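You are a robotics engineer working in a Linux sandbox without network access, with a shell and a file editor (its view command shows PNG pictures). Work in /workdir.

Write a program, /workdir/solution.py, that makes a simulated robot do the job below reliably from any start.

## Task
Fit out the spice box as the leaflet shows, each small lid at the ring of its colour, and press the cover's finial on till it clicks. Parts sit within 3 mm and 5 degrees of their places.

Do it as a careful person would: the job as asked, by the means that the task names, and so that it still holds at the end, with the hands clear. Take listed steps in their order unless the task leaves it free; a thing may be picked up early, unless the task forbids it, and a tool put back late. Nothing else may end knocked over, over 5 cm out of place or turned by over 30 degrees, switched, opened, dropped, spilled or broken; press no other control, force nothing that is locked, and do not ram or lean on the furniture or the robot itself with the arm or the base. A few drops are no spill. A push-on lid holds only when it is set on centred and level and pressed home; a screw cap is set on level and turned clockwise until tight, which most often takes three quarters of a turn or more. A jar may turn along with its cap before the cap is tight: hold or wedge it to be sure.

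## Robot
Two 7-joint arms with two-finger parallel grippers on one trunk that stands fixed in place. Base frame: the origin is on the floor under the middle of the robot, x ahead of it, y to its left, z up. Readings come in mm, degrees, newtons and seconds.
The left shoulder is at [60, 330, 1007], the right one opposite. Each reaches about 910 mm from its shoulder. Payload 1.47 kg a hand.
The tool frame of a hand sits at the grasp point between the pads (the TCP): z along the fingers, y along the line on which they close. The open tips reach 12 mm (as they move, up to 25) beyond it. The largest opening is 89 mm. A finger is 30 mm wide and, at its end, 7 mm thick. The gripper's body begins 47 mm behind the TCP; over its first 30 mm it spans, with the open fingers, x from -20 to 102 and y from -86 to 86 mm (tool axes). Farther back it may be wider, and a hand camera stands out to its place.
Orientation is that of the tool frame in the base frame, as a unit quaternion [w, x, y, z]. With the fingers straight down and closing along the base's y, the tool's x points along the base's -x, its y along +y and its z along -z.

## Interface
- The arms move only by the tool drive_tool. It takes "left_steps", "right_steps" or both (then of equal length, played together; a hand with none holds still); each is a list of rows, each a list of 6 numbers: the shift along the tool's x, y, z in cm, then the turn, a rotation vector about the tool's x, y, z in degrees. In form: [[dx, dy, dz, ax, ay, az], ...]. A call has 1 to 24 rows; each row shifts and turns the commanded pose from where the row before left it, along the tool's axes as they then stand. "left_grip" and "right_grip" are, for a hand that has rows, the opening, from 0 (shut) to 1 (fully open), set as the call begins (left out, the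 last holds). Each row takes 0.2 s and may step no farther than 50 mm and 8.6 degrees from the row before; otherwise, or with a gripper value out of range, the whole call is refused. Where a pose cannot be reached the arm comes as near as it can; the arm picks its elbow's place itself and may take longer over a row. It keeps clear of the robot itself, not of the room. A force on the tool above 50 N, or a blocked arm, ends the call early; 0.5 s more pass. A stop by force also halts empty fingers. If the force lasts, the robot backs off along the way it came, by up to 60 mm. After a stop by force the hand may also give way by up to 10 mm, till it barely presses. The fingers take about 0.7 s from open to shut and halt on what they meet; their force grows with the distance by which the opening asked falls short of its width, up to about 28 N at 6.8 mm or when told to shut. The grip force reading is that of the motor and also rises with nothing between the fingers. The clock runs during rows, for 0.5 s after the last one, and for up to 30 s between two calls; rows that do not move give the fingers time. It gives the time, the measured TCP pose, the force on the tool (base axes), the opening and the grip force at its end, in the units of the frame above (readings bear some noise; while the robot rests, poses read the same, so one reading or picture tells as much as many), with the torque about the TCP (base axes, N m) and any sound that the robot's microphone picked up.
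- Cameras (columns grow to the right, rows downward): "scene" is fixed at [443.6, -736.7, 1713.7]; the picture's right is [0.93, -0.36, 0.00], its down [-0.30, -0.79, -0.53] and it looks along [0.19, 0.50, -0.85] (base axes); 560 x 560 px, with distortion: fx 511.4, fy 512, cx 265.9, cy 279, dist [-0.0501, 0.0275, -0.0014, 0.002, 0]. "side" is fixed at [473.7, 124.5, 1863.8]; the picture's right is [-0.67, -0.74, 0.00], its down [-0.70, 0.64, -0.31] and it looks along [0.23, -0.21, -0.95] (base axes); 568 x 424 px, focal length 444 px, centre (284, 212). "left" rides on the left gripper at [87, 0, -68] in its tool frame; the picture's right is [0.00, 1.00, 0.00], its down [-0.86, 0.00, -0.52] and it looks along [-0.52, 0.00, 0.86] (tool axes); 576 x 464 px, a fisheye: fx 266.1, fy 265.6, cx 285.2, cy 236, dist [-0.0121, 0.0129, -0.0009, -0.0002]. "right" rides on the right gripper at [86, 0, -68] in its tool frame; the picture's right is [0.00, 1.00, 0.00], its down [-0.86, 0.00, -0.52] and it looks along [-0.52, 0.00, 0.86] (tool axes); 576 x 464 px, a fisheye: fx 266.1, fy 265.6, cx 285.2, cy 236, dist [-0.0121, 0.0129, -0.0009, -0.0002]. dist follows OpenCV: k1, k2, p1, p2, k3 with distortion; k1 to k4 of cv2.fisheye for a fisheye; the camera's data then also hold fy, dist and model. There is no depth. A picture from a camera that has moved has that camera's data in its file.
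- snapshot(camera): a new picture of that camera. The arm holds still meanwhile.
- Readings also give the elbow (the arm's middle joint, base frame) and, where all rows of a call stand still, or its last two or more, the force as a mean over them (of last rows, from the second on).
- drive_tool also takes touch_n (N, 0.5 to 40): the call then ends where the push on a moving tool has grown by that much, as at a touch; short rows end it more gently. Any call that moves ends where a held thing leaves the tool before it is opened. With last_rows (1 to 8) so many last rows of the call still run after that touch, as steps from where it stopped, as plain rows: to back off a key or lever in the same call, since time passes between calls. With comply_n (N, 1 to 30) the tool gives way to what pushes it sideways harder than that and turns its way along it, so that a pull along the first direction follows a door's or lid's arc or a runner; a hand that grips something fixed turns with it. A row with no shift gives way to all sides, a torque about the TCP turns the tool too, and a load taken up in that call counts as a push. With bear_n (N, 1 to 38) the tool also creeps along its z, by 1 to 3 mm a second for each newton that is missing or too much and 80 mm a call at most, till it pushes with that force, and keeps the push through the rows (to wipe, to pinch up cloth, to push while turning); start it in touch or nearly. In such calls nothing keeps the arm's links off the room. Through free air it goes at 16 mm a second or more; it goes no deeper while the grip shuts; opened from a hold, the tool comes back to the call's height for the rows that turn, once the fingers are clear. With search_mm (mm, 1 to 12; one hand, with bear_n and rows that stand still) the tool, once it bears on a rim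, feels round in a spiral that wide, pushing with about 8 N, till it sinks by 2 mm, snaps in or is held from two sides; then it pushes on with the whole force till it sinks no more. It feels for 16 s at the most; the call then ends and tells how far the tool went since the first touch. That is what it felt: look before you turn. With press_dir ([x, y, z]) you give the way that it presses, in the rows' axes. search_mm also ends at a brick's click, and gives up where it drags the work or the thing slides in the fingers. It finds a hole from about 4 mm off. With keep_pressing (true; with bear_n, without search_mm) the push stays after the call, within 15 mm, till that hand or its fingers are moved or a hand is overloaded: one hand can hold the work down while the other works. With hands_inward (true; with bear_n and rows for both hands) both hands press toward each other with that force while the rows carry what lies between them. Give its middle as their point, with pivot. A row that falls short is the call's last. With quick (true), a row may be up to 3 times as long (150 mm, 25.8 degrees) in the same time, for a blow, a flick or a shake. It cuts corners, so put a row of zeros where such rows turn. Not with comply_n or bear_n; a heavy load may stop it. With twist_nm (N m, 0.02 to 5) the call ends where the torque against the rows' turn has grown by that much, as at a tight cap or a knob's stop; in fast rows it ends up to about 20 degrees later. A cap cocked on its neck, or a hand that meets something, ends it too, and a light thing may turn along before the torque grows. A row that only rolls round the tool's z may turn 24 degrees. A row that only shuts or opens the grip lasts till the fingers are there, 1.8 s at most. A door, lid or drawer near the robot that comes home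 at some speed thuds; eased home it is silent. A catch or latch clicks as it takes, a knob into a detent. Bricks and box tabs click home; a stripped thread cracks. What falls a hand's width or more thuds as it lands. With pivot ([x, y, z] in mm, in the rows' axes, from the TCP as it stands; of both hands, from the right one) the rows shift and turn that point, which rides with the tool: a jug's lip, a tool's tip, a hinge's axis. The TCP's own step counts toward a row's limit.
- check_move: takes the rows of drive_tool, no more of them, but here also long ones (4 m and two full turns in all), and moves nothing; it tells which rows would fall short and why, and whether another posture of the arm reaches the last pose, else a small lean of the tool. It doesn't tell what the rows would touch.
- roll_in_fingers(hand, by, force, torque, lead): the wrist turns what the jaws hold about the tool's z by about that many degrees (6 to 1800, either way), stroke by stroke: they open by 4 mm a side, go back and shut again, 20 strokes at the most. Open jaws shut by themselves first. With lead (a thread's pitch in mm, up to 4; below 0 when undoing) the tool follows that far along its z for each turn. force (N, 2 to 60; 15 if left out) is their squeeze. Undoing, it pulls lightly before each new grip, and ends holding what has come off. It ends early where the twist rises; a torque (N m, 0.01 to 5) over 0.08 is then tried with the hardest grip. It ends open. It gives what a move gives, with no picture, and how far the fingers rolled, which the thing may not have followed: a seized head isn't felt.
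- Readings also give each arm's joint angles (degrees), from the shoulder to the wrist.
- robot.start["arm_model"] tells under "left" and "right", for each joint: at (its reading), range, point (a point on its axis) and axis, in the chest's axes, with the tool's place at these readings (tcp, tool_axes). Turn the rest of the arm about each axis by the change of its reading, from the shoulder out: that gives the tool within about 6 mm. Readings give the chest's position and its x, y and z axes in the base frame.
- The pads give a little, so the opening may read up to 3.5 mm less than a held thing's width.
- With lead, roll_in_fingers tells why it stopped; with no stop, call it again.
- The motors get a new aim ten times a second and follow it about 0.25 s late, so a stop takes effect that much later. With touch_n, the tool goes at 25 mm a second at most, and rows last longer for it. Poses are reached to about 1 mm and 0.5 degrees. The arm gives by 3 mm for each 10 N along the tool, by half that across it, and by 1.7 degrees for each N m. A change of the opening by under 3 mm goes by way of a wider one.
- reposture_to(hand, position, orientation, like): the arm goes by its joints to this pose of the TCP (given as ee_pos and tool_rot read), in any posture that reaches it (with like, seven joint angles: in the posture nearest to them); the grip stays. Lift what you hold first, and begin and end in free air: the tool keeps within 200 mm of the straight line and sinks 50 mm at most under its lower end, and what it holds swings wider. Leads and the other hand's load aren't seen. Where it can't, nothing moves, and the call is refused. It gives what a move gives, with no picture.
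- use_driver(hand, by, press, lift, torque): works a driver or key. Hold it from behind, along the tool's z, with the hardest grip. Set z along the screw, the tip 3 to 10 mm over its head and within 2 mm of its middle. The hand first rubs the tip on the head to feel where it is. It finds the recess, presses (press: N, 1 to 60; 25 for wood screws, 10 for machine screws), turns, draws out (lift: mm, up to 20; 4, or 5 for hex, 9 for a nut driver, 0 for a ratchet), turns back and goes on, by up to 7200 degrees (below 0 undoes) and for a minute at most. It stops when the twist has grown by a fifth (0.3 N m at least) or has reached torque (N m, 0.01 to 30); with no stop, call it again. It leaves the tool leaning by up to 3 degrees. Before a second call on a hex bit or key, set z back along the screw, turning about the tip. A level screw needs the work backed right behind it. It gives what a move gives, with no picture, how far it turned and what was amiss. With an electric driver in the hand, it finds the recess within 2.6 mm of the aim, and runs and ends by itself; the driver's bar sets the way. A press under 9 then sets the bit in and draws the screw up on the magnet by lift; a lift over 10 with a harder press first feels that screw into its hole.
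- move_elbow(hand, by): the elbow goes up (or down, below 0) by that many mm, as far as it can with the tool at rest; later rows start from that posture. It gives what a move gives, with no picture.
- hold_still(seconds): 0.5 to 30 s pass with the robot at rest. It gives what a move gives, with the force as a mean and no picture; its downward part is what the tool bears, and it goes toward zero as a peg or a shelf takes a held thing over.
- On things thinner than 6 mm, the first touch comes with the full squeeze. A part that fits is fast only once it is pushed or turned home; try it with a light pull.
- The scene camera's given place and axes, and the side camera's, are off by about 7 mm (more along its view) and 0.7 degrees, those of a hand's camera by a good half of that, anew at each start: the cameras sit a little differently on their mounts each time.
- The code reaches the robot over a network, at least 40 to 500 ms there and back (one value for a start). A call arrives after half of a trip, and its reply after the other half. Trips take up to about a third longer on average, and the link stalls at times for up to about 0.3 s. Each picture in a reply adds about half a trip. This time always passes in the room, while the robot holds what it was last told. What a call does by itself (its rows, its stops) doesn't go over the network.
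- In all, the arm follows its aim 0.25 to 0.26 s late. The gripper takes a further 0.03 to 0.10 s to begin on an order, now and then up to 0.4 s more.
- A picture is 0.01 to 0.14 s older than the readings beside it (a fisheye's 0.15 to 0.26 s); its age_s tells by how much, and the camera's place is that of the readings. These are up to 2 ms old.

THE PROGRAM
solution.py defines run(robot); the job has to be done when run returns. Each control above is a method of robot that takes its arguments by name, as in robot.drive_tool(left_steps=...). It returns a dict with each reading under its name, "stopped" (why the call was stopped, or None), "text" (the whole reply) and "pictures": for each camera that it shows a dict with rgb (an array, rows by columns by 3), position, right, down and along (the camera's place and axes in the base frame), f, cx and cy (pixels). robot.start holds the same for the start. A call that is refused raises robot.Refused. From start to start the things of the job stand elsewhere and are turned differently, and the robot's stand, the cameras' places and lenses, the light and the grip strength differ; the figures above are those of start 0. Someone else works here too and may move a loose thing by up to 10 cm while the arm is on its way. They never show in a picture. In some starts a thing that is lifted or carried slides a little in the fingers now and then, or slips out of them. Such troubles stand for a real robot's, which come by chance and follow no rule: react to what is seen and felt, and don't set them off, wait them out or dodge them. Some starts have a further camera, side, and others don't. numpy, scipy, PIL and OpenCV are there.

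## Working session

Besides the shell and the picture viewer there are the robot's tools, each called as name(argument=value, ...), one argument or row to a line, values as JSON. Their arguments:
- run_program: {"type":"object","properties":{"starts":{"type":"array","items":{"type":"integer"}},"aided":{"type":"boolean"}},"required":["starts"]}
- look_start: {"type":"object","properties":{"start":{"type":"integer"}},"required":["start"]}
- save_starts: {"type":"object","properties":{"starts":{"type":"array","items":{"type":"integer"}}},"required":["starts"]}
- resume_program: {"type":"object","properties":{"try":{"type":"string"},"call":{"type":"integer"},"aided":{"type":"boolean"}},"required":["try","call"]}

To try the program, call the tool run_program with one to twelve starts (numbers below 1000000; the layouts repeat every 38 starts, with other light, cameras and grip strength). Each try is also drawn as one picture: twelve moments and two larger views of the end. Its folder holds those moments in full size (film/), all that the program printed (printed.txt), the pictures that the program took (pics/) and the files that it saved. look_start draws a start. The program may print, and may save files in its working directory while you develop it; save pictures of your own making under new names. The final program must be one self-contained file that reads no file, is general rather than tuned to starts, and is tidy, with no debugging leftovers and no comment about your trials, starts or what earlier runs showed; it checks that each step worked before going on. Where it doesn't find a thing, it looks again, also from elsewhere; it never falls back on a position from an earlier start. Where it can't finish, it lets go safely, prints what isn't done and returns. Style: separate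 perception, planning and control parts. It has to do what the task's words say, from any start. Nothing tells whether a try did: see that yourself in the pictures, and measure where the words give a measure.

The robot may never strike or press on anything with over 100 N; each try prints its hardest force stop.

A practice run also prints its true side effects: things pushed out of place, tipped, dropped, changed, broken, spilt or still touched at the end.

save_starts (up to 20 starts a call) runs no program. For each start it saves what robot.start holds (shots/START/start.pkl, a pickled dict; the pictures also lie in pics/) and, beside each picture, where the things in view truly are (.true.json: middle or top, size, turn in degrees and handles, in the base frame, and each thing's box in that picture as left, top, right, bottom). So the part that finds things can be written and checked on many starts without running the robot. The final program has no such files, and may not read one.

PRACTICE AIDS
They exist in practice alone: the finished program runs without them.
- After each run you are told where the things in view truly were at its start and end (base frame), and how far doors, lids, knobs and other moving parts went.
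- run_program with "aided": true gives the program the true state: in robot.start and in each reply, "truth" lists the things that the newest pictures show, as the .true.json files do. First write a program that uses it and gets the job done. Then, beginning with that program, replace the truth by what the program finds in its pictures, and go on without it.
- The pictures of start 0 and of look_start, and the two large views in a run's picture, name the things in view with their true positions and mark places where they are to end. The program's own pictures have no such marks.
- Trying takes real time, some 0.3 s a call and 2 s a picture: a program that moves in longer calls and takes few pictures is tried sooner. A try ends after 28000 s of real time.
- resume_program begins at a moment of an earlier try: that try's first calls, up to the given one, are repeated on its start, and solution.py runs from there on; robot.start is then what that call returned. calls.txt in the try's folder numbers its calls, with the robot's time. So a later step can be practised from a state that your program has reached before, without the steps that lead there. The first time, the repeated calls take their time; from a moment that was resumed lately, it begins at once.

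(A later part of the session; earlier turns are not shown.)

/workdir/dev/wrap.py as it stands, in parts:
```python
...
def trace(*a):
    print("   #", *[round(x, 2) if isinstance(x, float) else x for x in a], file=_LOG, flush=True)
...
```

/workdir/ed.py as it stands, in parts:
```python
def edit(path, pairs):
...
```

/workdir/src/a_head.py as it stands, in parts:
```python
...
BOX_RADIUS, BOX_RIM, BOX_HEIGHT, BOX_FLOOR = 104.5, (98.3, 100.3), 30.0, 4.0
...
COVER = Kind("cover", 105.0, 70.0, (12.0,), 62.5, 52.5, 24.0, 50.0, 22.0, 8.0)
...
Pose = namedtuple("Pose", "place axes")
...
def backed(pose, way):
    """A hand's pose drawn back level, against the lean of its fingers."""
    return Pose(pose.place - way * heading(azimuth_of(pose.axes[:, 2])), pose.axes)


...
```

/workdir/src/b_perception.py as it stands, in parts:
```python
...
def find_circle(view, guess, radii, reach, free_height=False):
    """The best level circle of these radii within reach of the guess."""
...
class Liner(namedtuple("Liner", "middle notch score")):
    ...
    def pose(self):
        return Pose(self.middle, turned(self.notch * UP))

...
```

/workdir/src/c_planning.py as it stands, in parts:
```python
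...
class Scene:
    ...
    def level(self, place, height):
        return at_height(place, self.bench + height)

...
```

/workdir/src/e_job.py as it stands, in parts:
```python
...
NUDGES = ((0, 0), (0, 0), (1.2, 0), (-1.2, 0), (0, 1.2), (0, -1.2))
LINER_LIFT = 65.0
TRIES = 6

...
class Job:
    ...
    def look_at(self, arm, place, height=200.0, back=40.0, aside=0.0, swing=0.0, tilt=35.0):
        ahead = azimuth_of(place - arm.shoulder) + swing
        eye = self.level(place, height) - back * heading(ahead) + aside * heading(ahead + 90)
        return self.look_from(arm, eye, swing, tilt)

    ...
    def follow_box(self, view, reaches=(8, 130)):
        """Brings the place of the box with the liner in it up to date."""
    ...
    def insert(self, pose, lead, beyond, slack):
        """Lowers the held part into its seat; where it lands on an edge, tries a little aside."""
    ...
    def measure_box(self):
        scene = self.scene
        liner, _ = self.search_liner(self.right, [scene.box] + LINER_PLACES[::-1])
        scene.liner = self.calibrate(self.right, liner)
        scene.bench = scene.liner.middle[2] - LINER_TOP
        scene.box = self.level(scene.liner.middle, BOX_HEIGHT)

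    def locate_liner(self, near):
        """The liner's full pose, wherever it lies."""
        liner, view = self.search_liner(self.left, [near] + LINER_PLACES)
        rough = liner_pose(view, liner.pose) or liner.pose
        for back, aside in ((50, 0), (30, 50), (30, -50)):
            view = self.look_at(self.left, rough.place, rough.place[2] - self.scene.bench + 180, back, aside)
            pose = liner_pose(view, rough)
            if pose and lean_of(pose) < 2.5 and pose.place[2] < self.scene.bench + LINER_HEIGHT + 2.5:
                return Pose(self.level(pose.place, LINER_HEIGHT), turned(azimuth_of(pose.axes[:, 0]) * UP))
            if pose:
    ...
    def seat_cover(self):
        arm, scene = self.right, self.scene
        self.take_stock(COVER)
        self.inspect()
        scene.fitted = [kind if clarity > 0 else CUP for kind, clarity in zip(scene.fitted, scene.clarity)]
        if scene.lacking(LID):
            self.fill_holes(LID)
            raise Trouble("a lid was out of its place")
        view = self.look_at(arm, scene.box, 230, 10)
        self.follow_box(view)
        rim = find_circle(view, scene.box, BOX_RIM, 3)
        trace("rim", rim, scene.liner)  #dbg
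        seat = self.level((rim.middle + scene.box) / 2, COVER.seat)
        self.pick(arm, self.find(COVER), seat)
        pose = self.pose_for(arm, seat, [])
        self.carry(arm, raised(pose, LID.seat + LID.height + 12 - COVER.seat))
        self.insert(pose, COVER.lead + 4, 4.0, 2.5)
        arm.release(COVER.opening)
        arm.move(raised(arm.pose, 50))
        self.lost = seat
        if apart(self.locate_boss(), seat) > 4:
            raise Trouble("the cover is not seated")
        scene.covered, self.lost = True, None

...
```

```bash
cd /workdir && cat src/d_control.py; cat src/a_head.py; cat land.py; cat meas.py
```

```text
# ======================================================================================
# Control
# ======================================================================================

STILL = [0.0] * 6
ELBOW_UP = [0, -10, 0, 135, 0, 10, 0]
FAST, CARRYING = 45.0, 25.0                            # mm a row


class Trouble(Exception):
    """A step did not work; the message tells what is amiss."""


class Refusal(Trouble):
    """The robot would not make a move."""


class Slipped(Trouble):
    """The part is no longer between the fingers."""

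    def __init__(self, place):
        super().__init__("a part has slipped out of the fingers")
        self.place = place


class Arm:
    """One arm with its gripper and its camera. Both arms share the newest readings."""

    def __init__(self, robot, side, readings):
        self.robot, self.side, self.readings = robot, side, readings
        self.shoulder = np.array(readings["chest position"]) + SHOULDERS[side] @ np.array(readings["chest axes"])
        self.mount = Mount(readings["pictures"][side], self.pose)
        self.load = None                               # the width of what the fingers should hold
        self.clicked = False                           # whether something has clicked during its moves

    @property
    def pose(self):
        quaternion = np.roll(self.readings[f"{self.side}_tool_rot"], -1)
        return Pose(np.array(self.readings[f"{self.side}_ee_pos"], float), Rotation.from_quat(quaternion).as_matrix())

    @property
    def opening(self):
        return self.readings[f"{self.side}_opening"]

    @property
    def pace(self):
        return CARRYING if self.load else FAST

    def _call(self, control, **arguments):
        try:
            reply = control(**arguments)
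        except self.robot.Refused as refusal:
            raise Refusal(f"the {self.side} arm refuses a move: {refusal}") from refusal
        self.readings.update(reply)
        self.clicked |= any(sound in str(reply.get("heard")) for sound in ("snap", "click"))
        if self.load and (self.opening < self.load - 5 or "left the tool" in (reply["stopped"] or "")):
            self.load = None
            raise Slipped(self.pose.place)

    def _drive(self, rows, **options):
        """Plays the rows; returns why they were stopped, or None."""
        for first in range(0, len(rows), 24):
            self._call(self.robot.drive_tool, **{f"{self.side}_steps": rows[first:first + 24]}, **options)
            if self.readings["stopped"]:
                return self.readings["stopped"]
        return None

    def reaches(self, *way, pace=FAST, opening=None, rest=1, **options):
        """Goes straight through the poses; tells whether it got to the last."""
        if opening is not None:
            options[f"{self.side}_grip"] = opening / FULL_OPENING
        stopped = self._drive(rows_along(self.pose, way, pace) + [STILL] * rest, **options)
        return not stopped and np.linalg.norm(self.pose.place - way[-1].place) < 10

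    def move(self, *way, **options):
        """Goes straight through the poses, and once more to the last if it ended a little short."""
        if self.reaches(*way, **options):
            return
        nearly = not self.readings["stopped"] and np.linalg.norm(self.pose.place - way[-1].place) < 25
        if not nearly or not self.reaches(way[-1], **options):
            raise Trouble(f"the {self.side} arm can't get to {way[-1].place.round()}")

    def travel(self, goal, height, opening=None):
        """Goes to the pose by way of the height and comes to rest there; unwinds the wrist if need be."""
        arrived = self.reaches(*way_over(self.pose, goal, height), pace=self.pace, opening=opening, rest=2)
        if not arrived or self.is_twisted:
            self.swing_to(goal, height, opening)

    def swing_to(self, goal, height, opening=None):
        """Goes to the pose by way of the height, and takes a fresh posture well above that."""
        here, there = (Pose(at_height(end.place - 70 * heading(azimuth_of(end.place - self.shoulder)),
                                      max(end.place[2], height + 90)), end.axes) for end in (self.pose, goal))
        self.reaches(Pose(at_height(self.pose.place, max(self.pose.place[2], height)), here.axes), here,
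                     pace=self.pace, opening=opening)
        self.turn_over(there)
        self.move(*way_over(self.pose, goal, height), pace=self.pace, rest=2)

    def steady(self, goal):
        """Trims the pose by the readings; the joints' friction leaves it a little off."""
        for _ in range(4):
            miss = goal.place - self.pose.place
            if np.hypot(*miss[:2]) < 0.5 and abs(miss[2]) < 2.0:
                return
            share = 1.0 if np.linalg.norm(miss) > 2.0 else 0.5
            self.move(Pose(self.pose.place + share * miss, goal.axes), pace=10)
        if apart(goal.place, self.pose.place) > 2.5:
            raise Trouble(f"the {self.side} arm falls short of {goal.place.round()}")

    def lower(self, goal, force, pace=5.0):
        """Goes down till the pose or a touch; returns how far above the pose it ended."""
        if self.reaches(goal, pace=pace, touch_n=force) and self.pose.place[2] > goal.place[2] + 2:
            self.reaches(goal, pace=pace, touch_n=force)
        return self.pose.place[2] - goal.place[2]

    def press(self):
        """Bears straight down, harder by steps, till there is a click."""
        for force in (5, 10, 16):
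            if not self.clicked:
                self._drive([STILL] * 6, bear_n=force, press_dir=(self.pose.axes.T @ -UP).tolist())

    def pinch(self, width):
        """Shuts the fingers; tells whether something about that wide is between them."""
        self._drive([STILL], **{f"{self.side}_grip": 0.0})
        self.load = self.opening if abs(self.opening - width) < 4.5 else None
        return self.load is not None

    def release(self, opening):
        self.load = None
        self._drive([STILL], **{f"{self.side}_grip": opening / FULL_OPENING})

    def let_go(self, bench):
        """Lowers what the fingers hold onto whatever is beneath, and opens them."""
        self.lower(Pose(at_height(self.pose.place, bench), self.pose.axes), 3)
        self.release(min(self.opening + 18, FULL_OPENING))

    def turn_over(self, pose):
        """Brings the hand to a pose in free air by way of the joints, with the elbow up, if there is a way."""
        quaternion = np.roll(Rotation.from_matrix(pose.axes).as_quat(), 1)
        with contextlib.suppress(Refusal):
            self._call(self.robot.reposture_to, hand=self.side, position=pose.place.tolist(),
                       orientation=quaternion.tolist(), like=ELBOW_UP)

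    def weigh(self):
        """The weight that the tool bears."""
        self._call(self.robot.hold_still, seconds=2.0)
        return -self.readings[f"{self.side}_mean force"][2]

    @property
    def is_twisted(self):
        """Whether the shoulder or the forearm has rolled so far that the arm loses reach."""
        angles = self.readings[f"{self.side}_joint angles"]
        return abs(angles[0]) > 140 or abs(angles[4]) > 65

    def look(self):
        """A picture of the hand's camera, once the arm has settled."""
        self._call(self.robot.hold_still, seconds=0.9)
        picture = self.robot.snapshot(camera=self.side)["pictures"][self.side]
        return View(picture, self.mount, self.pose.place, self.opening)
"""Fit out the spice box: liner, eight cups, eight lids, cover, finial.

The box stands near the end of the arms' reach, so the hands lean outward and pinch with the
lower corner of their fingers. The hand's camera is then on top and looks down on what it holds.

Lengths are in mm, angles in degrees, forces in newtons; places are in the base frame.
"""
import contextlib
import copy
import functools
import itertools
from collections import namedtuple
from dataclasses import dataclass

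import cv2
import numpy as np
from scipy.ndimage import gaussian_filter, gaussian_filter1d, maximum_filter
from scipy.optimize import least_squares, linear_sum_assignment
from scipy.spatial.transform import Rotation

# ======================================================================================
# The parts and the robot
# ======================================================================================

BENCH_HEIGHT = 740.0                                  # first guess; measured on the liner
BENCH_EDGE = 535.0                                    # its front edge's x
LINER_PLACES = [(820, 130), (700, 250), (720, 0), (760, -150)]    # where the liner is looked for
WORK_AREA = ((480.0, 1020.0), (-780.0, 480.0))        # x and y range that is searched

# Heights count from the underside of each part.
BOX_RADIUS, BOX_RIM, BOX_HEIGHT, BOX_FLOOR = 104.5, (98.3, 100.3), 30.0, 4.0
KEY_WIDTH, KEY_HEIGHT = 15.0, 20.0
LINER_RADIUS, LINER_HEIGHT, HOLE_PITCH, RING = 97.0, 16.0, 68.2, (25.0, 28.5)
SPAN, SPAN_DEPTH, SPAN_OPENING = 60.0, 12.5, 84.0      # the pinch in two holes with one between
LINER_TOP = BOX_FLOOR + LINER_HEIGHT

# A round part: the circles that it is known by and their height; how high, how wide and from
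# what opening it is pinched; the height of its underside once it is seated, and how far above
# that it begins to engage.
Kind = namedtuple("Kind", "name radius height mark mark_height pinch width opening seat lead")
CUP = Kind("cup", 23.0, 36.0, (21.0, 23.0), 36.0, 25.0, 46.0, 66.0, 4.0, 16.0)
LID = Kind("lid", 23.7, 26.0, (18.9, 23.7), 8.0, 13.0, 14.0, 40.0, 34.0, 6.0)
COVER = Kind("cover", 105.0, 70.0, (12.0,), 62.5, 52.5, 24.0, 50.0, 22.0, 8.0)
FINIAL = Kind("finial", 12.3, 28.0, (12.3,), 22.0, 9.0, 26.0, 50.0, 84.5, 9.0)
BOSS = Kind("boss", 15.0, 20.0, (12.0,), 12.5, 2.5, 24.0, 50.0, 72.0, 0.0)    # the brass top of the cover
CONTENTS = (None, CUP, LID)                           # what a hole shows as it is filled

# Radii and heights of cylinders that hold the cover, and what stands in a hole of the box.
COVER_STEPS = ((105.0, 40.0), (75.0, 50.0), (15.0, 70.0))
SEATED_STEPS = {CUP: ((24.0, 40.0),), LID: ((24.0, 42.0), (8.0, 60.0))}

# The parts' sections as radius and height, from the underside round to the top.
PROFILES = {CUP: ((0, 0), (23, 0), (23, 36), (21, 36), (21, 2), (0, 2)),
            LID: ((0, 0), (20, 0), (20, 6), (23.7, 6.5), (23.7, 8), (4, 8.5), (4, 14), (7.3, 14), (7.3, 25), (0, 25)),
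            FINIAL: ((0, 0), (10.5, 0), (10.5, 3.5), (8, 7), (12, 13), (13, 19), (11, 23), (6, 26.5), (0, 28)),
            BOSS: ((0, 0), (15, 0), (12, 3), (12, 12.5), (3.5, 12.5), (3.5, 20), (0, 20)),
            COVER: ((0, 0), (105, 0), (105, 25), (60, 44), (15, 50), (12, 50), (12, 62.5), (0, 70))}
# Where a fallen part may be pinched: how far along its axis from its middle, and how wide it is there.
WAISTS = {CUP: ((0, 46.0), (9, 46.0), (-9, 46.0)), LID: ((6.5, 14.0), (-6, 47.0)),
          FINIAL: ((3, 26.0),), COVER: ((24, 24.0),)}

# The rings, anticlockwise from the liner's notch as on the leaflet; the middle one is last.
COLOURS = ("red", "orange", "yellow", "green", "blue", "purple", "black", "white")
PAINT = {"red": (195, 45, 40), "orange": (235, 115, 35), "yellow": (240, 200, 45),
         "green": (55, 140, 65), "blue": (50, 85, 170), "purple": (130, 60, 155),
         "black": (45, 43, 42), "white": (230, 225, 212)}

LID_PAINT = (9.0, 16.5)                               # the radii between which a lid is painted

FULL_OPENING, FINGER_HALF_WIDTH = 89.0, 15.0
SHOULDERS = {"left": (60.0, 330.0, 0.0), "right": (60.0, -330.0, 0.0)}    # from the chest
ARM_LENGTH, WRIST_OFFSET, HAND_LENGTH = 649.0, 76.0, 247.0
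UP = np.array([0.0, 0.0, 1.0])

Pose = namedtuple("Pose", "place axes")
ORIGIN = Pose(np.zeros(3), np.eye(3))
Obstacle = namedtuple("Obstacle", "top radius")        # an upright cylinder; top is its top's middle


def heading(azimuth):
    """The level unit vector(s) at this angle from the base's x."""
    angle = np.radians(azimuth)
    return np.stack([np.cos(angle), np.sin(angle), np.zeros_like(angle)], -1)


def azimuth_of(vector):
    return float(np.degrees(np.arctan2(vector[1], vector[0])))


def wrapped(angle):
    return (angle + 180.0) % 360.0 - 180.0


def turned(rotation_vector):
    return Rotation.from_rotvec(rotation_vector, degrees=True).as_matrix()


def turn_between(first, second):
    """The rotation vector, in the first axes, that brings them onto the second."""
    return Rotation.from_matrix(first.T @ second).as_rotvec(degrees=True)


def at_height(place, height):
    return np.array([place[0], place[1], height], float)


def raised(pose, height):
    return Pose(pose.place + height * UP, pose.axes)


def backed(pose, way):
    """A hand's pose drawn back level, against the lean of its fingers."""
    return Pose(pose.place - way * heading(azimuth_of(pose.axes[:, 2])), pose.axes)


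def composed(frame, pose):
    """A pose that is given in a frame, in the base frame."""
    return Pose(frame.place + frame.axes @ pose.place, frame.axes @ pose.axes)


def seen_from(frame, pose):
    """A pose in the base frame, in the given frame."""
    return Pose(frame.axes.T @ (pose.place - frame.place), frame.axes.T @ pose.axes)


def lean_of(pose):
    """The angle between a pose's z and the vertical."""
    return float(np.degrees(np.arccos(np.clip(pose.axes[2, 2], -1.0, 1.0))))


def apart(first, second):
    """The level distance between two places."""
    return float(np.hypot(first[0] - second[0], first[1] - second[1]))


def unit(vectors):
    return vectors / (np.linalg.norm(vectors, axis=-1, keepdims=True) + 1e-9)


def gaps(points, obstacles):
    """How far each point is outside the nearest of the obstacles."""
    gap = np.full(len(points), np.inf)
    for top, radius in obstacles:
        gap = np.minimum(gap, np.maximum(np.hypot(*(points[:, :2] - top[:2]).T) - radius, points[:, 2] - top[2]))
    return gap


def depth_below(kind, ups):
    """How far below its middle a part's lowest point is, for each direction of its axis."""
    slant = np.hypot(ups[..., 0], ups[..., 1])
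    depths = [radius * slant - (height - kind.height / 2) * ups[..., 2] for radius, height in PROFILES[kind]]
    return np.max(depths, axis=0)


def hole_offsets(notch):
    """The holes' middles from the liner's middle, in the order of COLOURS."""
    return np.vstack([HOLE_PITCH * heading(notch + (np.arange(7) + 0.5) * 360 / 7), np.zeros(3)])


def tip_reach(opening):
    """How far the finger tips stand beyond the TCP; the linkage swings them out as it shuts."""
    return float(np.interp(opening, (0, 22, 49, 70, 89), (24.3, 25.3, 22.8, 18.5, 12.3)))


def hand_blocks(opening):
    """Fingers, knuckles, links and body as (x, y, z) ranges in the tool frame."""
    tip, gap, half = tip_reach(opening), opening / 2, FINGER_HALF_WIDTH
    side = (((-half, half), (gap, gap + 7), (tip - 15, tip)),
            ((-half, half), (gap, gap + 11.5), (tip - 48, tip - 15)),
            ((-half, half), (gap + 2, gap + 25), (tip - 66, tip - 42)),
            ((-half, half), (gap, min(gap + 62, 86)), (-60, tip - 58)))
    mirrored = tuple((x, (-y[1], -y[0]), z) for x, y, z in side)
    return side + mirrored + (((-20, 20), (-86, 86), (-77, -47)),)


import re,sys,glob,numpy as np
np.set_printoptions(suppress=True,precision=2,linewidth=190)
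print('score | held x y | free x y z | arm x y z | landed x y | pick')
for kind in ('cup','lid'):
    A=[]
    for d in sorted(glob.glob(f'runs/{sys.argv[1]}*')):
        R=np.array([[float(x) for x in re.findall(r'-?\d+\.?\d*(?:e-?\d+)?',l)] for l in open(d+'/log.txt') if 'LAND '+kind in l])[:,[1,2,3,5,6,7,8,9,10,11,12,14]]
        print(kind,d[-3:],np.median(R,0),'sd',R.std(0)[[1,2,6,7,9,10]]); A.append(R)
    A=np.vstack(A);A=A[A[:,0]>0.4]
    for ax,(h,a,l) in {'x':(1,6,9),'y':(2,7,10)}.items():
        X=np.c_[A[:,h],A[:,a],np.ones(len(A))];c=np.linalg.lstsq(X,A[:,l],rcond=None)[0]
        print(' ',ax,len(A),'mean',A[:,l].mean().round(2),'sd',A[:,l].std().round(2),'fit',c,'rest',(A[:,l]-X@c).std().round(2))
from plain import *
import off; off.trace=lambda *a:None
import multiprocessing as mp
def one(d):
    cv2.setNumThreads(1)
    s=int(d.split('start')[1]); T=truth(s)
    b=[t for t in T if t['name']=='spice box'][0]
    m,get,n=plain(d,'right'); V=[get(i) for i in range(1,7)]
    g=find_liner(get(0),np.array([*b['centre'][:2],760.]),130).middle
    m.correction,L,miss=calibrate(V,[find_liner(v,g,20) for v in V])
    v=get(7); L1=follow_liner(v,L,[None]*8,8); rim=find_circle(v,L.middle+10*UP,BOX_RIM,3)
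    def colourful(v):
        h=cv2.cvtColor(v.image.astype(np.uint8)[90:330,160:410],cv2.COLOR_RGB2HSV)
        return ((h[...,0]>100)&(h[...,0]<150)&(h[...,1]>90)&(h[...,2]>40)).sum()>900
    v=next(v for v in (get(i) for i in range(n-1,0,-1)) if colourful(v))
    rim2=find_circle(v,L.middle+10*UP,BOX_RIM,3)
    P=np.array([circle_at_hole(v,L,h,LID,4).middle for h in range(8)])
    e=(P-rim2.middle-hole_offsets(b['yaw']+90))[:,:2]
    return s,(L1.middle-rim.middle)[:2],(L.middle-rim.middle)[:2],round(rim.score,2),round(L.notch-b['yaw']-90,2),e
with mp.Pool(4) as p: R=p.map(one,sorted(sum((glob.glob(f'runs/{a}*') for a in sys.argv[1:]),[])))
for r in R: print(*r[:5],'lids mean',r[5].mean(0),'max',np.linalg.norm(r[5],axis=1).max().round(1))
print('per hole',np.mean([r[5]-r[1] for r in R],axis=0).T, np.std([r[5]-r[1] for r in R],axis=0).T,sep='\n')
```

```bash
cd /workdir && sed -n 325,362p src/e_job.py; cat src/c_planning.py | sed -n 1,140p
```

```text
            if gap < slack:
                return gap
        raise Trouble(f"the {self.hold.part.kind.name} does not go home")

    def fit_at_hole(self, part, hole):
        arm, scene, kind = self.right, self.scene, part.kind
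        drop = 4.0 if kind is CUP else 0.0              # the fingers stop short of the cups around
        self.bring_near(part)
        self.pick(arm, part, self.level(scene.liner.hole(hole), kind.seat + drop))
        pose = self.pose_for(arm, self.level(scene.liner.hole(hole), kind.seat + drop), scene.obstacles(hole)[:-1])
        over = kind.height + 12 - drop
        self.carry(arm, backed(raised(pose, over), 55))
        view, before = arm.look(), scene.liner
        self.follow_box(view)
        if apart(scene.liner.hole(hole), before.hole(hole)) > 8:
            raise Trouble("the box has been moved")
        target = circle_at_hole(view, scene.liner, hole, scene.fitted[hole], 2.0)
        trace("fit", kind.name, hole, azimuth_of(pose.axes[:, 2]), scene.liner, "target", target.score, target.middle - scene.liner.hole(hole))  #dbg
        _g = arm.pose.place + arm.pose.axes @ self.hold.offset + kind.mark_height * UP; _h = find_circle(view, _g, kind.mark, 3); _A = turned(azimuth_of(pose.axes[:, 2]) * UP); _f = find_circle(view, _g, kind.mark, 3, True)  #dbg
        pose = Pose(self.level(target.middle, kind.seat + drop) - pose.axes @ self.hold.offset, pose.axes)
        if kind is CUP:
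            self.insert(pose, kind.lead - drop, 0.0, 6.0)
        else:
            self.insert(pose, kind.lead, 4.0, 12.0)    # a lid that hangs lower in the fingers is home sooner
        _e = arm.pose.place + arm.pose.axes @ self.hold.offset - self.level(target.middle, kind.seat + drop)  #dbg
        arm.release(kind.width + 7)
        self.lost = scene.liner.hole(hole)
        arm.move(raised(arm.pose, over + 20), backed(raised(pose, over + 20), 45), rest=2, opening=kind.width + 7)
        view = arm.look()
        content, merit, lead = hole_content([view], scene.liner, hole)
        trace("LAND", kind.name, hole, "held", _h.score, (_h.middle - _g) @ _A, (_f.middle - _g) @ _A, "arm", _e @ _A, "landed", (circle_at_hole(view, scene.liner, hole, kind).middle - target.middle) @ _A, "pick", self._pick)  #dbg
        if content is kind and merit > 0.15 and lead > 0.1:
            scene.fitted[hole] = kind
        else:
            self.inspect()
        if scene.fitted[hole] is not kind:
            raise Trouble(f"the {kind.name} at the {COLOURS[hole]} ring is not seated")
        self.lost = None


# ======================================================================================
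# Planning
# ======================================================================================

WRIST_BLOCKS = (((20, 102), (-45, 45), (-100, -47)), ((-50, 50), (-50, 50), (-HAND_LENGTH, -77)))
PAD_SPOTS = ((0, 12), (0, 5), (-10, 5), (10, 5))       # across a finger and back from its tip, the surest first
SETTING_TILTS = (-30, 58)                              # the leans of the hand that keep it off the bench

# A pinch on a fallen part: what it costs, the tool's pose and the part's width.
Pinch = namedtuple("Pinch", "cost pose width")


def hand_axes(azimuth, tilt):
    """Fingers down and leaning toward the azimuth, closing level, with the camera on top."""
    ahead, angle = heading(azimuth), np.radians(tilt)
    x, z = np.cos(angle) * ahead + np.sin(angle) * UP, np.sin(angle) * ahead - np.cos(angle) * UP
    return np.column_stack([x, np.cross(z, x), z])


def pinch_pose(corner, azimuth, tilt, width):
    """The pose at which the lower corners of the fingers flank a point."""
    axes = hand_axes(azimuth, tilt)
    return Pose(corner - axes @ (-FINGER_HALF_WIDTH, 0.0, tip_reach(width)), axes)


def spare_reach(shoulder, pose):
    """How much farther the arm could stretch at this pose."""
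    wrist = pose.place - HAND_LENGTH * pose.axes[:, 2] - shoulder
    along = wrist @ pose.axes[:, 2]
    return ARM_LENGTH - np.hypot(along, np.linalg.norm(wrist - along * pose.axes[:, 2]) - WRIST_OFFSET)


def viewing_pose(shoulder, camera, eye, swing=0.0, tilt=35.0):
    """The pose that brings the camera to the eye point, or as near as the arm reaches with ease."""
    outward = azimuth_of(eye - shoulder)
    axes = hand_axes(outward + swing, tilt)
    poses = (Pose(eye - axes @ camera - back * heading(outward), axes) for back in range(0, 600, 5))
    return next(pose for pose in poses if spare_reach(shoulder, pose) > 20)


@functools.cache
def hand_points(opening):
    """Points all over the hand, in the tool frame."""
    return np.vstack([np.stack(np.meshgrid(*(np.linspace(*span, 5) for span in block)), -1).reshape(-1, 3)
                      for block in hand_blocks(opening) + WRIST_BLOCKS])


def hand_at(pose, opening):
    return hand_points(opening) @ pose.axes.T + pose.place


def clearance(pose, opening, obstacles):
    """The least gap between the hand and the obstacles."""
    return gaps(hand_at(pose, opening), obstacles).min()


def pose_cost(shoulder, pose, opening, obstacles):
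    """What speaks against a pose: a stretched arm, and little room for the hand."""
    reach = spare_reach(shoulder, pose)
    if reach < 3:
        return np.inf
    gap = clearance(pose, opening, obstacles)
    return max(0, 30 - reach) / 2 + max(0, 6 - gap) + 20 * max(0, 1.5 - gap)


def best_pinch(shoulder, corner, tilt, width, opening, obstacles):
    """The pinch that best keeps clear of the obstacles and of a stretched arm."""
    outward = azimuth_of(corner - shoulder)
    poses = {swing: pinch_pose(corner, outward + swing, tilt, width) for swing in range(-60, 61, 10)}
    return poses[min(poses, key=lambda swing: abs(swing) / 10 + pose_cost(shoulder, poses[swing], opening, obstacles))]


def best_tilt(shoulder, kind, corners):
    """The lean of the hand, the same at all these pinch points, that leaves the arm some reach; or None."""
    for tilt, least in ((38, 25), (42, 20), (46, 15), (50, 6)):
        poses = (pinch_pose(corner, azimuth_of(corner - shoulder), tilt, kind.width) for corner in corners)
        if all(spare_reach(shoulder, pose) > least for pose in poses):
            return tilt
    return None


def is_hemmed_in(shoulder, kind, place, obstacles):
    """Whether the usual pinch finds no room round an upright part."""
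    corner = place + kind.pinch * UP
    pose = best_pinch(shoulder, corner, best_tilt(shoulder, kind, [corner]) or 50, kind.width, kind.opening, obstacles)
    return clearance(pose, kind.opening, obstacles) < 0


def liner_pinch(shoulder, liner, seat):
    """The tool's pose in the liner's frame that serves both where it lies and at its seat, or None.

    The fingers go into two holes with one between them: a narrower pinch wedges itself out.
    They sit a little toward the liner's middle, so that their tips bear the overhanging side."""
    holes = hole_offsets(0.0)[:7]
    middles = (np.roll(holes, 1, axis=0) + np.roll(holes, -1, axis=0)) / 2
    for tilt, least in ((42, 20), (46, 12), (50, 2)):
        pinches = [pinch_pose(middle - SPAN_DEPTH * UP, azimuth_of(-middle), tilt, SPAN) for middle in 0.97 * middles]
        reaches = [min(spare_reach(shoulder, composed(frame, pinch)) for frame in (liner, seat)) for pinch in pinches]
        if max(reaches) > least:
            return pinches[int(np.argmax(reaches))]
    return None


def is_workable(left, right, liner, seat):
    """Whether the left shoulder reaches the liner and its seat, and the right one all the holes there."""
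    corners = seat.place + hole_offsets(0.0) @ seat.axes.T + (CUP.seat + CUP.pinch - LINER_TOP) * UP
    return liner_pinch(left, liner, seat) is not None and best_tilt(right, CUP, corners) is not None


def hook_poses(shoulder, rim, goal):
    """From where to where shut fingers behind the box's wall draw the middle of its rim to the goal."""
    way = unit(goal - rim)
    ends = (rim + (BOX_RIM[0] - 25) * way, goal + (BOX_RIM[0] - 3) * way)
    for tilt in (15, 22, 30, 38):
        poses = [withdrawn(pinch_pose(end, azimuth_of(rim - shoulder), tilt, 0.0), -18) for end in ends]
        if all(spare_reach(shoulder, pose) > 15 for pose in poses):
            return poses
    return None


def strain(shoulder, pose):
    """What a pose costs by being turned away from the hand's usual lean."""
    usual = hand_axes(azimuth_of(pose.place - shoulder), 25)
    return (np.linalg.norm(turn_between(usual, pose.axes)) / 50) ** 2


def withdrawn(pose, way):
    return Pose(pose.place - way * pose.axes[:, 2], pose.axes)


def gap_to_part(kind, points):
    """The least gap between a part and points in its frame."""
    radius, height = np.hypot(points[:, 0], points[:, 1]), points[:, 2]
    return min(np.max([radius - max(r0, r1), height - max(h0, h1), min(h0, h1) - height], axis=0).min()
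               for (r0, h0), (r1, h1) in zip(PROFILES[kind], PROFILES[kind][1:]))


def pinches_across(kind):
```

```bash
cd /workdir && python3 land.py 042; grep -n "def circle_at_hole" -A22 src/b_perception.py; grep -n "def follow_liner" -A25 src/b_perception.py; grep -n "def find_circle" -A30 src/b_perception.py
```

```text
score | held x y | free x y z | arm x y z | landed x y | pick
cup 216 [ 0.66 -0.1  -0.54 -0.09 -0.5  -0.66 -0.53  0.28 -0.51 -0.41  0.05 -0.08] sd [0.23 0.1  0.59 0.43 0.57 0.45]
cup 219 [ 0.67 -0.05 -0.13  0.07 -0.15  0.07 -0.2   0.15 -0.14 -0.22  0.22  0.1 ] sd [0.58 0.11 0.52 0.47 0.5  0.47]
cup 221 [ 0.69  0.04 -0.24  0.11 -0.21  0.74 -0.28 -0.04 -0.11  0.04 -0.33 -0.23] sd [0.25 0.05 0.54 0.69 0.45 0.67]
cup 225 [ 0.64 -0.21  0.15 -0.15  0.02  0.43  0.07  0.09  0.23  0.07  0.51  0.3 ] sd [0.16 0.22 0.45 0.41 0.43 0.43]
  x 32 mean -0.17 sd 0.52 fit [0.57 0.61 0.08] rest 0.36
  y 32 mean 0.09 sd 0.55 fit [0.53 0.87 0.08] rest 0.3
lid 216 [ 0.29 -0.04 -0.69 -0.08 -0.64  0.11  1.08 -0.14  0.03  0.87 -0.39  0.38] sd [0.16 0.45 0.51 0.31 0.53 0.25]
lid 219 [ 0.3  -0.32 -0.2  -0.28 -0.22  0.02  1.25  0.07  0.17  0.89  0.18 -0.07] sd [1.12 0.59 0.37 0.5  0.76 0.42]
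lid 221 [ 0.27 -0.25 -0.3  -0.32 -0.26  0.05  1.2  -0.2   0.    1.22 -0.52 -0.01] sd [0.84 0.93 0.81 0.74 0.76 0.61]
lid 225 [ 0.3  -0.04  0.09 -0.04  0.08 -0.14  0.94  0.03 -0.07  1.08  0.16  0.  ] sd [0.18 0.3  0.47 0.3  0.5  0.26]
  x 0 mean nan sd nan fit [0. 0. 0.] rest nan
  y 0 mean nan sd nan fit [0. 0. 0.] rest nan
227:def circle_at_hole(view, liner, hole, kind, reach=3.0):
228-    radii, height = hole_mark(kind)
229-    return find_circle(view, liner.hole(hole) + height * UP, radii, reach)
230-
231-
232-def follow_liner(view, liner, fitted, reach):
233-    """The liner in the box, from what stands in its holes; None if too little of that shows."""
234-    turns = np.arange(-24, 25, 1.5) if reach > 20 else np.arange(-4.5, 5, 1.5)
235-    rough = match_holes(view, liner.middle, reach, liner.notch + turns, fitted)
236-    circles = [circle_at_hole(view, rough, hole, kind) for hole, kind in enumerate(fitted)]
237-    good = [hole for hole, circle in enumerate(circles) if circle.score > 0.5]
238-    if len(good) < (4 if reach > 20 else 3):
239-        return None
240-    seen = np.array([circles[hole].middle[:2] for hole in good])
241-    fit = least_squares(lambda x: (x[:2] + hole_offsets(x[2])[good, :2] - seen).ravel(),
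242-                        np.r_[rough.middle[:2], rough.notch], loss="soft_l1", f_scale=0.5).x
243-    return Liner(at_height(fit, liner.middle[2]), fit[2], rough.score)
244-
245-
246-def ring_pixels(view, liner, reach):
247-    """The index and the pixel of the middle of each ring that shows well."""
248-    rings = [find_circle(view, hole, RING, reach, True) for hole in liner.middle + hole_offsets(liner.notch)]
249-    good = [k for k, ring in enumerate(rings) if ring.score > 0.5]
232:def follow_liner(view, liner, fitted, reach):
233-    """The liner in the box, from what stands in its holes; None if too little of that shows."""
234-    turns = np.arange(-24, 25, 1.5) if reach > 20 else np.arange(-4.5, 5, 1.5)
235-    rough = match_holes(view, liner.middle, reach, liner.notch + turns, fitted)
236-    circles = [circle_at_hole(view, rough, hole, kind) for hole, kind in enumerate(fitted)]
237-    good = [hole for hole, circle in enumerate(circles) if circle.score > 0.5]
238-    if len(good) < (4 if reach > 20 else 3):
239-        return None
240-    seen = np.array([circles[hole].middle[:2] for hole in good])
241-    fit = least_squares(lambda x: (x[:2] + hole_offsets(x[2])[good, :2] - seen).ravel(),
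242-                        np.r_[rough.middle[:2], rough.notch], loss="soft_l1", f_scale=0.5).x
243-    return Liner(at_height(fit, liner.middle[2]), fit[2], rough.score)
244-
245-
246-def ring_pixels(view, liner, reach):
247-    """The index and the pixel of the middle of each ring that shows well."""
248-    rings = [find_circle(view, hole, RING, reach, True) for hole in liner.middle + hole_offsets(liner.notch)]
249-    good = [k for k, ring in enumerate(rings) if ring.score > 0.5]
250-    return good, view.project(np.array([rings[k].middle for k in good]).reshape(-1, 3))
251-
252-
253-def calibrate(views, liners):
254-    """Finds the camera's correction from several views of the liner at rest.
255-
256-    Returns it with the liner's pose and the worst view's usual miss in pixels."""
257-    def misses(unknowns):
149:def find_circle(view, guess, radii, reach, free_height=False):
150-    """The best level circle of these radii within reach of the guess."""
151-    step = 0.5 if max(radii) + reach < 60 else 1.0
152-    grid = grid_around(guess, reach + max(radii) + 4, step)
153-    score, _ = ring_map(view, grid, radii)
154-    score[np.linalg.norm(grid - guess, axis=-1) > reach] = -1.0
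155-    best = np.unravel_index(score.argmax(), score.shape)
156-    return Circle(refine_circle(view, grid[best], radii, free_height), float(score[best]))
157-
158-
159-def paint_at(view, middle, inner, outer):
160-    """The colour of a painted band, from those of its pixels that have the least glare."""
161-    spokes = heading(np.arange(0, 360, 5.0))
162-    colours, seen = view.sample(middle + spokes[:, None] * np.linspace(inner, outer, 5)[None, :, None])
163-    colours = colours[seen > 0]
164-    if len(colours) < 30:
165-        return None
166-    return np.median(colours[colours.min(1) <= np.percentile(colours.min(1), 60)], axis=0)
167-
168-
169-def paint_traits(colours):
170-    """A colour's tint, or its lightness as far as it is grey; both depend little on the light."""
171-    colours = np.maximum(np.asarray(colours, float), 0.0)
172-    top, least = colours.max(-1, keepdims=True), colours.min(-1, keepdims=True)
173-    vivid = np.minimum((top - least) / (top + 10.0) / 0.4, 1.0) ** 2
174-    tint = (colours - least) / (1.12 * top - least + 8.0)
175-    return np.concatenate([vivid * tint, (1 - vivid) * 0.4 * np.log((top + 10.0) / 115.0)], -1)
176-
177-
178-def paint_mismatch(colour):
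179-    """How unlike each of COLOURS this colour is."""/workdir/land.py:12: RuntimeWarning: Mean of empty slice.
  print(' ',ax,len(A),'mean',A[:,l].mean().round(2),'sd',A[:,l].std().round(2),'fit',c,'rest',(A[:,l]-X@c).std().round(2))
numpy/_core/_methods.py:144: RuntimeWarning: invalid value encountered in scalar divide
  ret = ret.dtype.type(ret / rcount)
numpy/_core/_methods.py:222: RuntimeWarning: Degrees of freedom <= 0 for slice
  ret = _var(a, axis=axis, dtype=dtype, out=out, ddof=ddof,
numpy/_core/_methods.py:180: RuntimeWarning: invalid value encountered in divide
  arrmean = um.true_divide(arrmean, div, out=arrmean,
numpy/_core/_methods.py:214: RuntimeWarning: invalid value encountered in scalar divide
  ret = ret.dtype.type(ret / rcount)
```

```bash
cd /workdir && grep -n "class Scene" -A60 src/*.py | head -110; cat acc.py; cat build.py
```

```text
src/c_planning.py:258:class Scene:
src/c_planning.py-259-    """What is known of the bench: its height, the box, what is fitted and what stands loose."""
src/c_planning.py-260-
src/c_planning.py-261-    def __init__(self):
src/c_planning.py-262-        self.bench = BENCH_HEIGHT
src/c_planning.py-263-        self.box = None                                # the middle of its rim
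src/c_planning.py-264-        self.liner = None                              # once it is in the box
src/c_planning.py-265-        self.fitted = [None] * 8                       # the kind of part on top at each hole
src/c_planning.py-266-        self.clarity = [0.0] * 8                       # how plainly that last showed; below 0 if not at all
src/c_planning.py-267-        self.covered = False
src/c_planning.py-268-        self.parts = []
src/c_planning.py-269-
src/c_planning.py-270-    def level(self, place, height):
src/c_planning.py-271-        return at_height(place, self.bench + height)
src/c_planning.py-272-
src/c_planning.py-273-    def loose(self, kind):
src/c_planning.py-274-        return [part for part in self.parts if part.kind is kind]
src/c_planning.py-275-
src/c_planning.py-276-    def lacking(self, kind):
src/c_planning.py-277-        """The holes that still lack a cup, or a lid."""
src/c_planning.py-278-        return [hole for hole, top in enumerate(self.fitted) if CONTENTS.index(top) < CONTENTS.index(kind)]
src/c_planning.py-279-
src/c_planning.py-280-    def lids_at_hand(self):
src/c_planning.py-281-        return assign_lids(self.loose(LID), self.lacking(LID))
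src/c_planning.py-282-
src/c_planning.py-283-    def missing_colours(self):
src/c_planning.py-284-        return [hole for hole in self.lacking(LID) if hole not in self.lids_at_hand()]
src/c_planning.py-285-
src/c_planning.py-286-    def is_short_of(self, kind):
src/c_planning.py-287-        if kind is LID:
src/c_planning.py-288-            return bool(self.missing_colours())
src/c_planning.py-289-        return len(self.loose(kind)) < (len(self.lacking(CUP)) if kind is CUP else 1)
src/c_planning.py-290-
src/c_planning.py-291-    def covers(self):
src/c_planning.py-292-        """The underside's middle of the cover, if its place is known."""
src/c_planning.py-293-        return [self.level(self.box, COVER.seat)] if self.covered else [part.place for part in self.loose(COVER)]
src/c_planning.py-294-
src/c_planning.py-295-    def obstacles(self, without=None):
src/c_planning.py-296-        """All that stands on the bench but for one loose part, or what is in one hole; the box is last."""
src/c_planning.py-297-        things = []
src/c_planning.py-298-        for part in self.parts:
src/c_planning.py-299-            if part is not without:
src/c_planning.py-300-                steps = COVER_STEPS if part.kind is COVER else [(part.kind.radius, part.kind.height)]
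src/c_planning.py-301-                things += [Obstacle(part.place + height * UP, radius) for radius, height in steps]
src/c_planning.py-302-        for hole, kind in enumerate(self.fitted):
src/c_planning.py-303-            if kind and hole != without and not self.covered:
src/c_planning.py-304-                things += [Obstacle(self.level(self.liner.hole(hole), height), radius)
src/c_planning.py-305-                           for radius, height in SEATED_STEPS[kind]]
src/c_planning.py-306-        if self.covered:
src/c_planning.py-307-            things += [Obstacle(self.level(self.box, COVER.seat + height), radius) for radius, height in COVER_STEPS]
src/c_planning.py-308-        return things + [Obstacle(self.level(self.box, BOX_HEIGHT), BOX_RADIUS)]
src/c_planning.py-309-
src/c_planning.py-310-    def top_near(self, place):
src/c_planning.py-311-        """The height over the bench of the tallest thing round a place."""
src/c_planning.py-312-        return height_over(place, place, 200, self.obstacles() + [Obstacle(self.level(place, 30), 0)]) - self.bench
src/c_planning.py-313-
src/c_planning.py-314-    def bears(self, stray):
src/c_planning.py-315-        """Whether the bench, or a thing close by, could hold a fallen part up in this pose."""
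src/c_planning.py-316-        support = max(self.bench, height_over(stray.middle, stray.middle, 15, self.obstacles()))
src/c_planning.py-317-        return stray.kind is BOSS or stray.middle[2] - depth_below(stray.kind, stray.up) < support + 12
src/c_planning.py-318-
from off import *
def final_truth(d):
    shots=pickle.load(open(d+'/shots.pkl','rb'))[2]
    for x in shots[::-1]:
        T=x[5][0]
        if not T: continue
        T=T['things'] if isinstance(T,dict) and 'things' in T else T
        if isinstance(T,dict): T=[t for v in T.values() for t in (v['things'] if isinstance(v,dict) else v)]
        if any(t['name']=='spice box' for t in T) and sum('lid' in t['name'] and t['centre'][2]==787 for t in T)>=5 and any('liner' in t['name'] for t in T): return T
if __name__=='__main__':
    R={k:[] for k in('liner-box','turn','cup-hole','lid-cup','cup-nom','lid-nom','lid-hole')};W=[]
    for d in sorted(sum((glob.glob(f'runs/{p}*') for p in sys.argv[1:]),[])):
        try: T=final_truth(d)
        except Exception as e: continue
        if not T: continue
        b=[t for t in T if t['name']=='spice box'][0];l=[t for t in T if 'liner' in t['name']][0]
        B=np.array(b['centre'][:2]);L=np.array(l['centre'][:2])
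        H=L+hole_offsets(l['yaw']+90)[:,:2];N=B+hole_offsets(b['yaw']+90)[:,:2]
        R['liner-box'].append(L-B);R['turn'].append([l['yaw']-b['yaw']]*2)
        C={};w=0
        for t in T:
            if t['name']=='spice cup' and t['centre'][2]==762:
                p=np.array(t['centre'][:2]);h=np.linalg.norm(H-p,axis=1).argmin();C[h]=p;R['cup-hole'].append(p-H[h]);R['cup-nom'].append(p-N[h])
        for t in T:
            if 'cup lid' in t['name'] and t['centre'][2]==787:
                p=np.array(t['centre'][:2]);h=np.linalg.norm(H-p,axis=1).argmin();R['lid-nom'].append(p-N[h]);R['lid-hole'].append(p-H[h]);w=max(w,np.linalg.norm(p-N[h]))
                if h in C:R['lid-cup'].append(p-C[h])
        W.append(round(float(w),1))
    for k,v in R.items(): v=np.array(v);print(k,len(v),v.mean(0),v.std(0))
    print(W)
import sys,glob
s=''.join(open(f).read() for f in sorted(glob.glob('/workdir/src/*.py')))
if 'final' in sys.argv:
    s=''.join(l for l in s.splitlines(True) if not l.rstrip().endswith('#dbg'))
else:
    for f in sys.argv[1:]:
        if f.isdigit() or f[0].isdigit():
            import off,pickle,numpy as np
            st,pics,_=pickle.load(open(off.rundir(int(f) if f.isdigit() else f)+'/shots.pkl','rb'))
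            M={h:off.Mount(pics[h],off.Pose(np.array(st[h+'_ee_pos']),off.q2R(st[h+'_tool_rot']))) for h in('left','right')}
            import re
            log=open(off.rundir(int(f) if f.isdigit() else f)+'/log.txt').read()
            m=re.findall(r'calibrated right .*?array\(\[(.*?)\]\), notch=np.float64\((.*?)\)',log)[-1]
            s+='\nCORR='+repr({h:c.tolist() for h,c in off.corrections(f).items()})+'\nLINER0=([%s],%s)'%m
            s+='\nMOUNTS='+repr({h:(m.place.tolist(),m.axes.tolist()) for h,m in M.items()})+'\n'
        else: s+=open(f).read()
    s+=open('/workdir/dev/wrap.py').read()
compile(s,'solution.py','exec')
open('/workdir/solution.py','w').write(s); print(len(s.splitlines()),'lines')
```

```bash
cd /workdir && cp -r src src_v6 && python3 - <<'E'
from ed import edit
edit('src/c_planning.py',[("""        self.fitted = [None] * 8 ""","""        self.centring = np.zeros(3)                    # the shift within a hole's play toward its place in the box
        self.fitted = [None] * 8 """)])
edit('src/e_job.py',[("""        scene.box = self.level(scene.liner.middle, BOX_HEIGHT)

    def locate_liner(self""","""        scene.box = self.level(scene.liner.middle, BOX_HEIGHT)
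        scene.centring = np.clip(self.locate_rim() - scene.box, -1.3, 1.3) / 2
        trace("centring", scene.centring)  #dbg

    def locate_rim(self):
        \"\"\"The middle of the box's rim, which is a little off that of the liner.\"\"\"
        view = self.look_at(self.right, self.scene.box, 230, 10)
        self.follow_box(view)
        return find_circle(view, self.scene.box, BOX_RIM, 3).middle

    def locate_liner(self"""),
("""        view = self.look_at(arm, scene.box, 230, 10)
        self.follow_box(view)
        rim = find_circle(view, scene.box, BOX_RIM, 3)
        trace("rim", rim, scene.liner)  #dbg
        seat = self.level((rim.middle + scene.box) / 2, COVER.seat)
""","""        rim = self.locate_rim()
        seat = self.level((rim + scene.box) / 2, COVER.seat)
"""),
("""            self.insert(pose, kind.lead - drop, 0.0, 6.0)
        else:
            self.insert(pose, kind.lead, 4.0, 12.0)    # a lid that hangs lower in the fingers is home sooner
""","""            self.insert(Pose(pose.place + scene.centring, pose.axes), kind.lead - drop, 0.0, 6.0)
        else:                                          # a lid that hangs lower in the fingers is home sooner
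            self.insert(backed(pose, CREEP), kind.lead, 4.0, 12.0)
"""),
("""LINER_LIFT = 65.0
""","""CREEP = 0.6                                            # the leaning hand goes outward as it bears down
LINER_LIFT = 65.0
""")])
E
python3 build.py
```

```text
2046 lines
```

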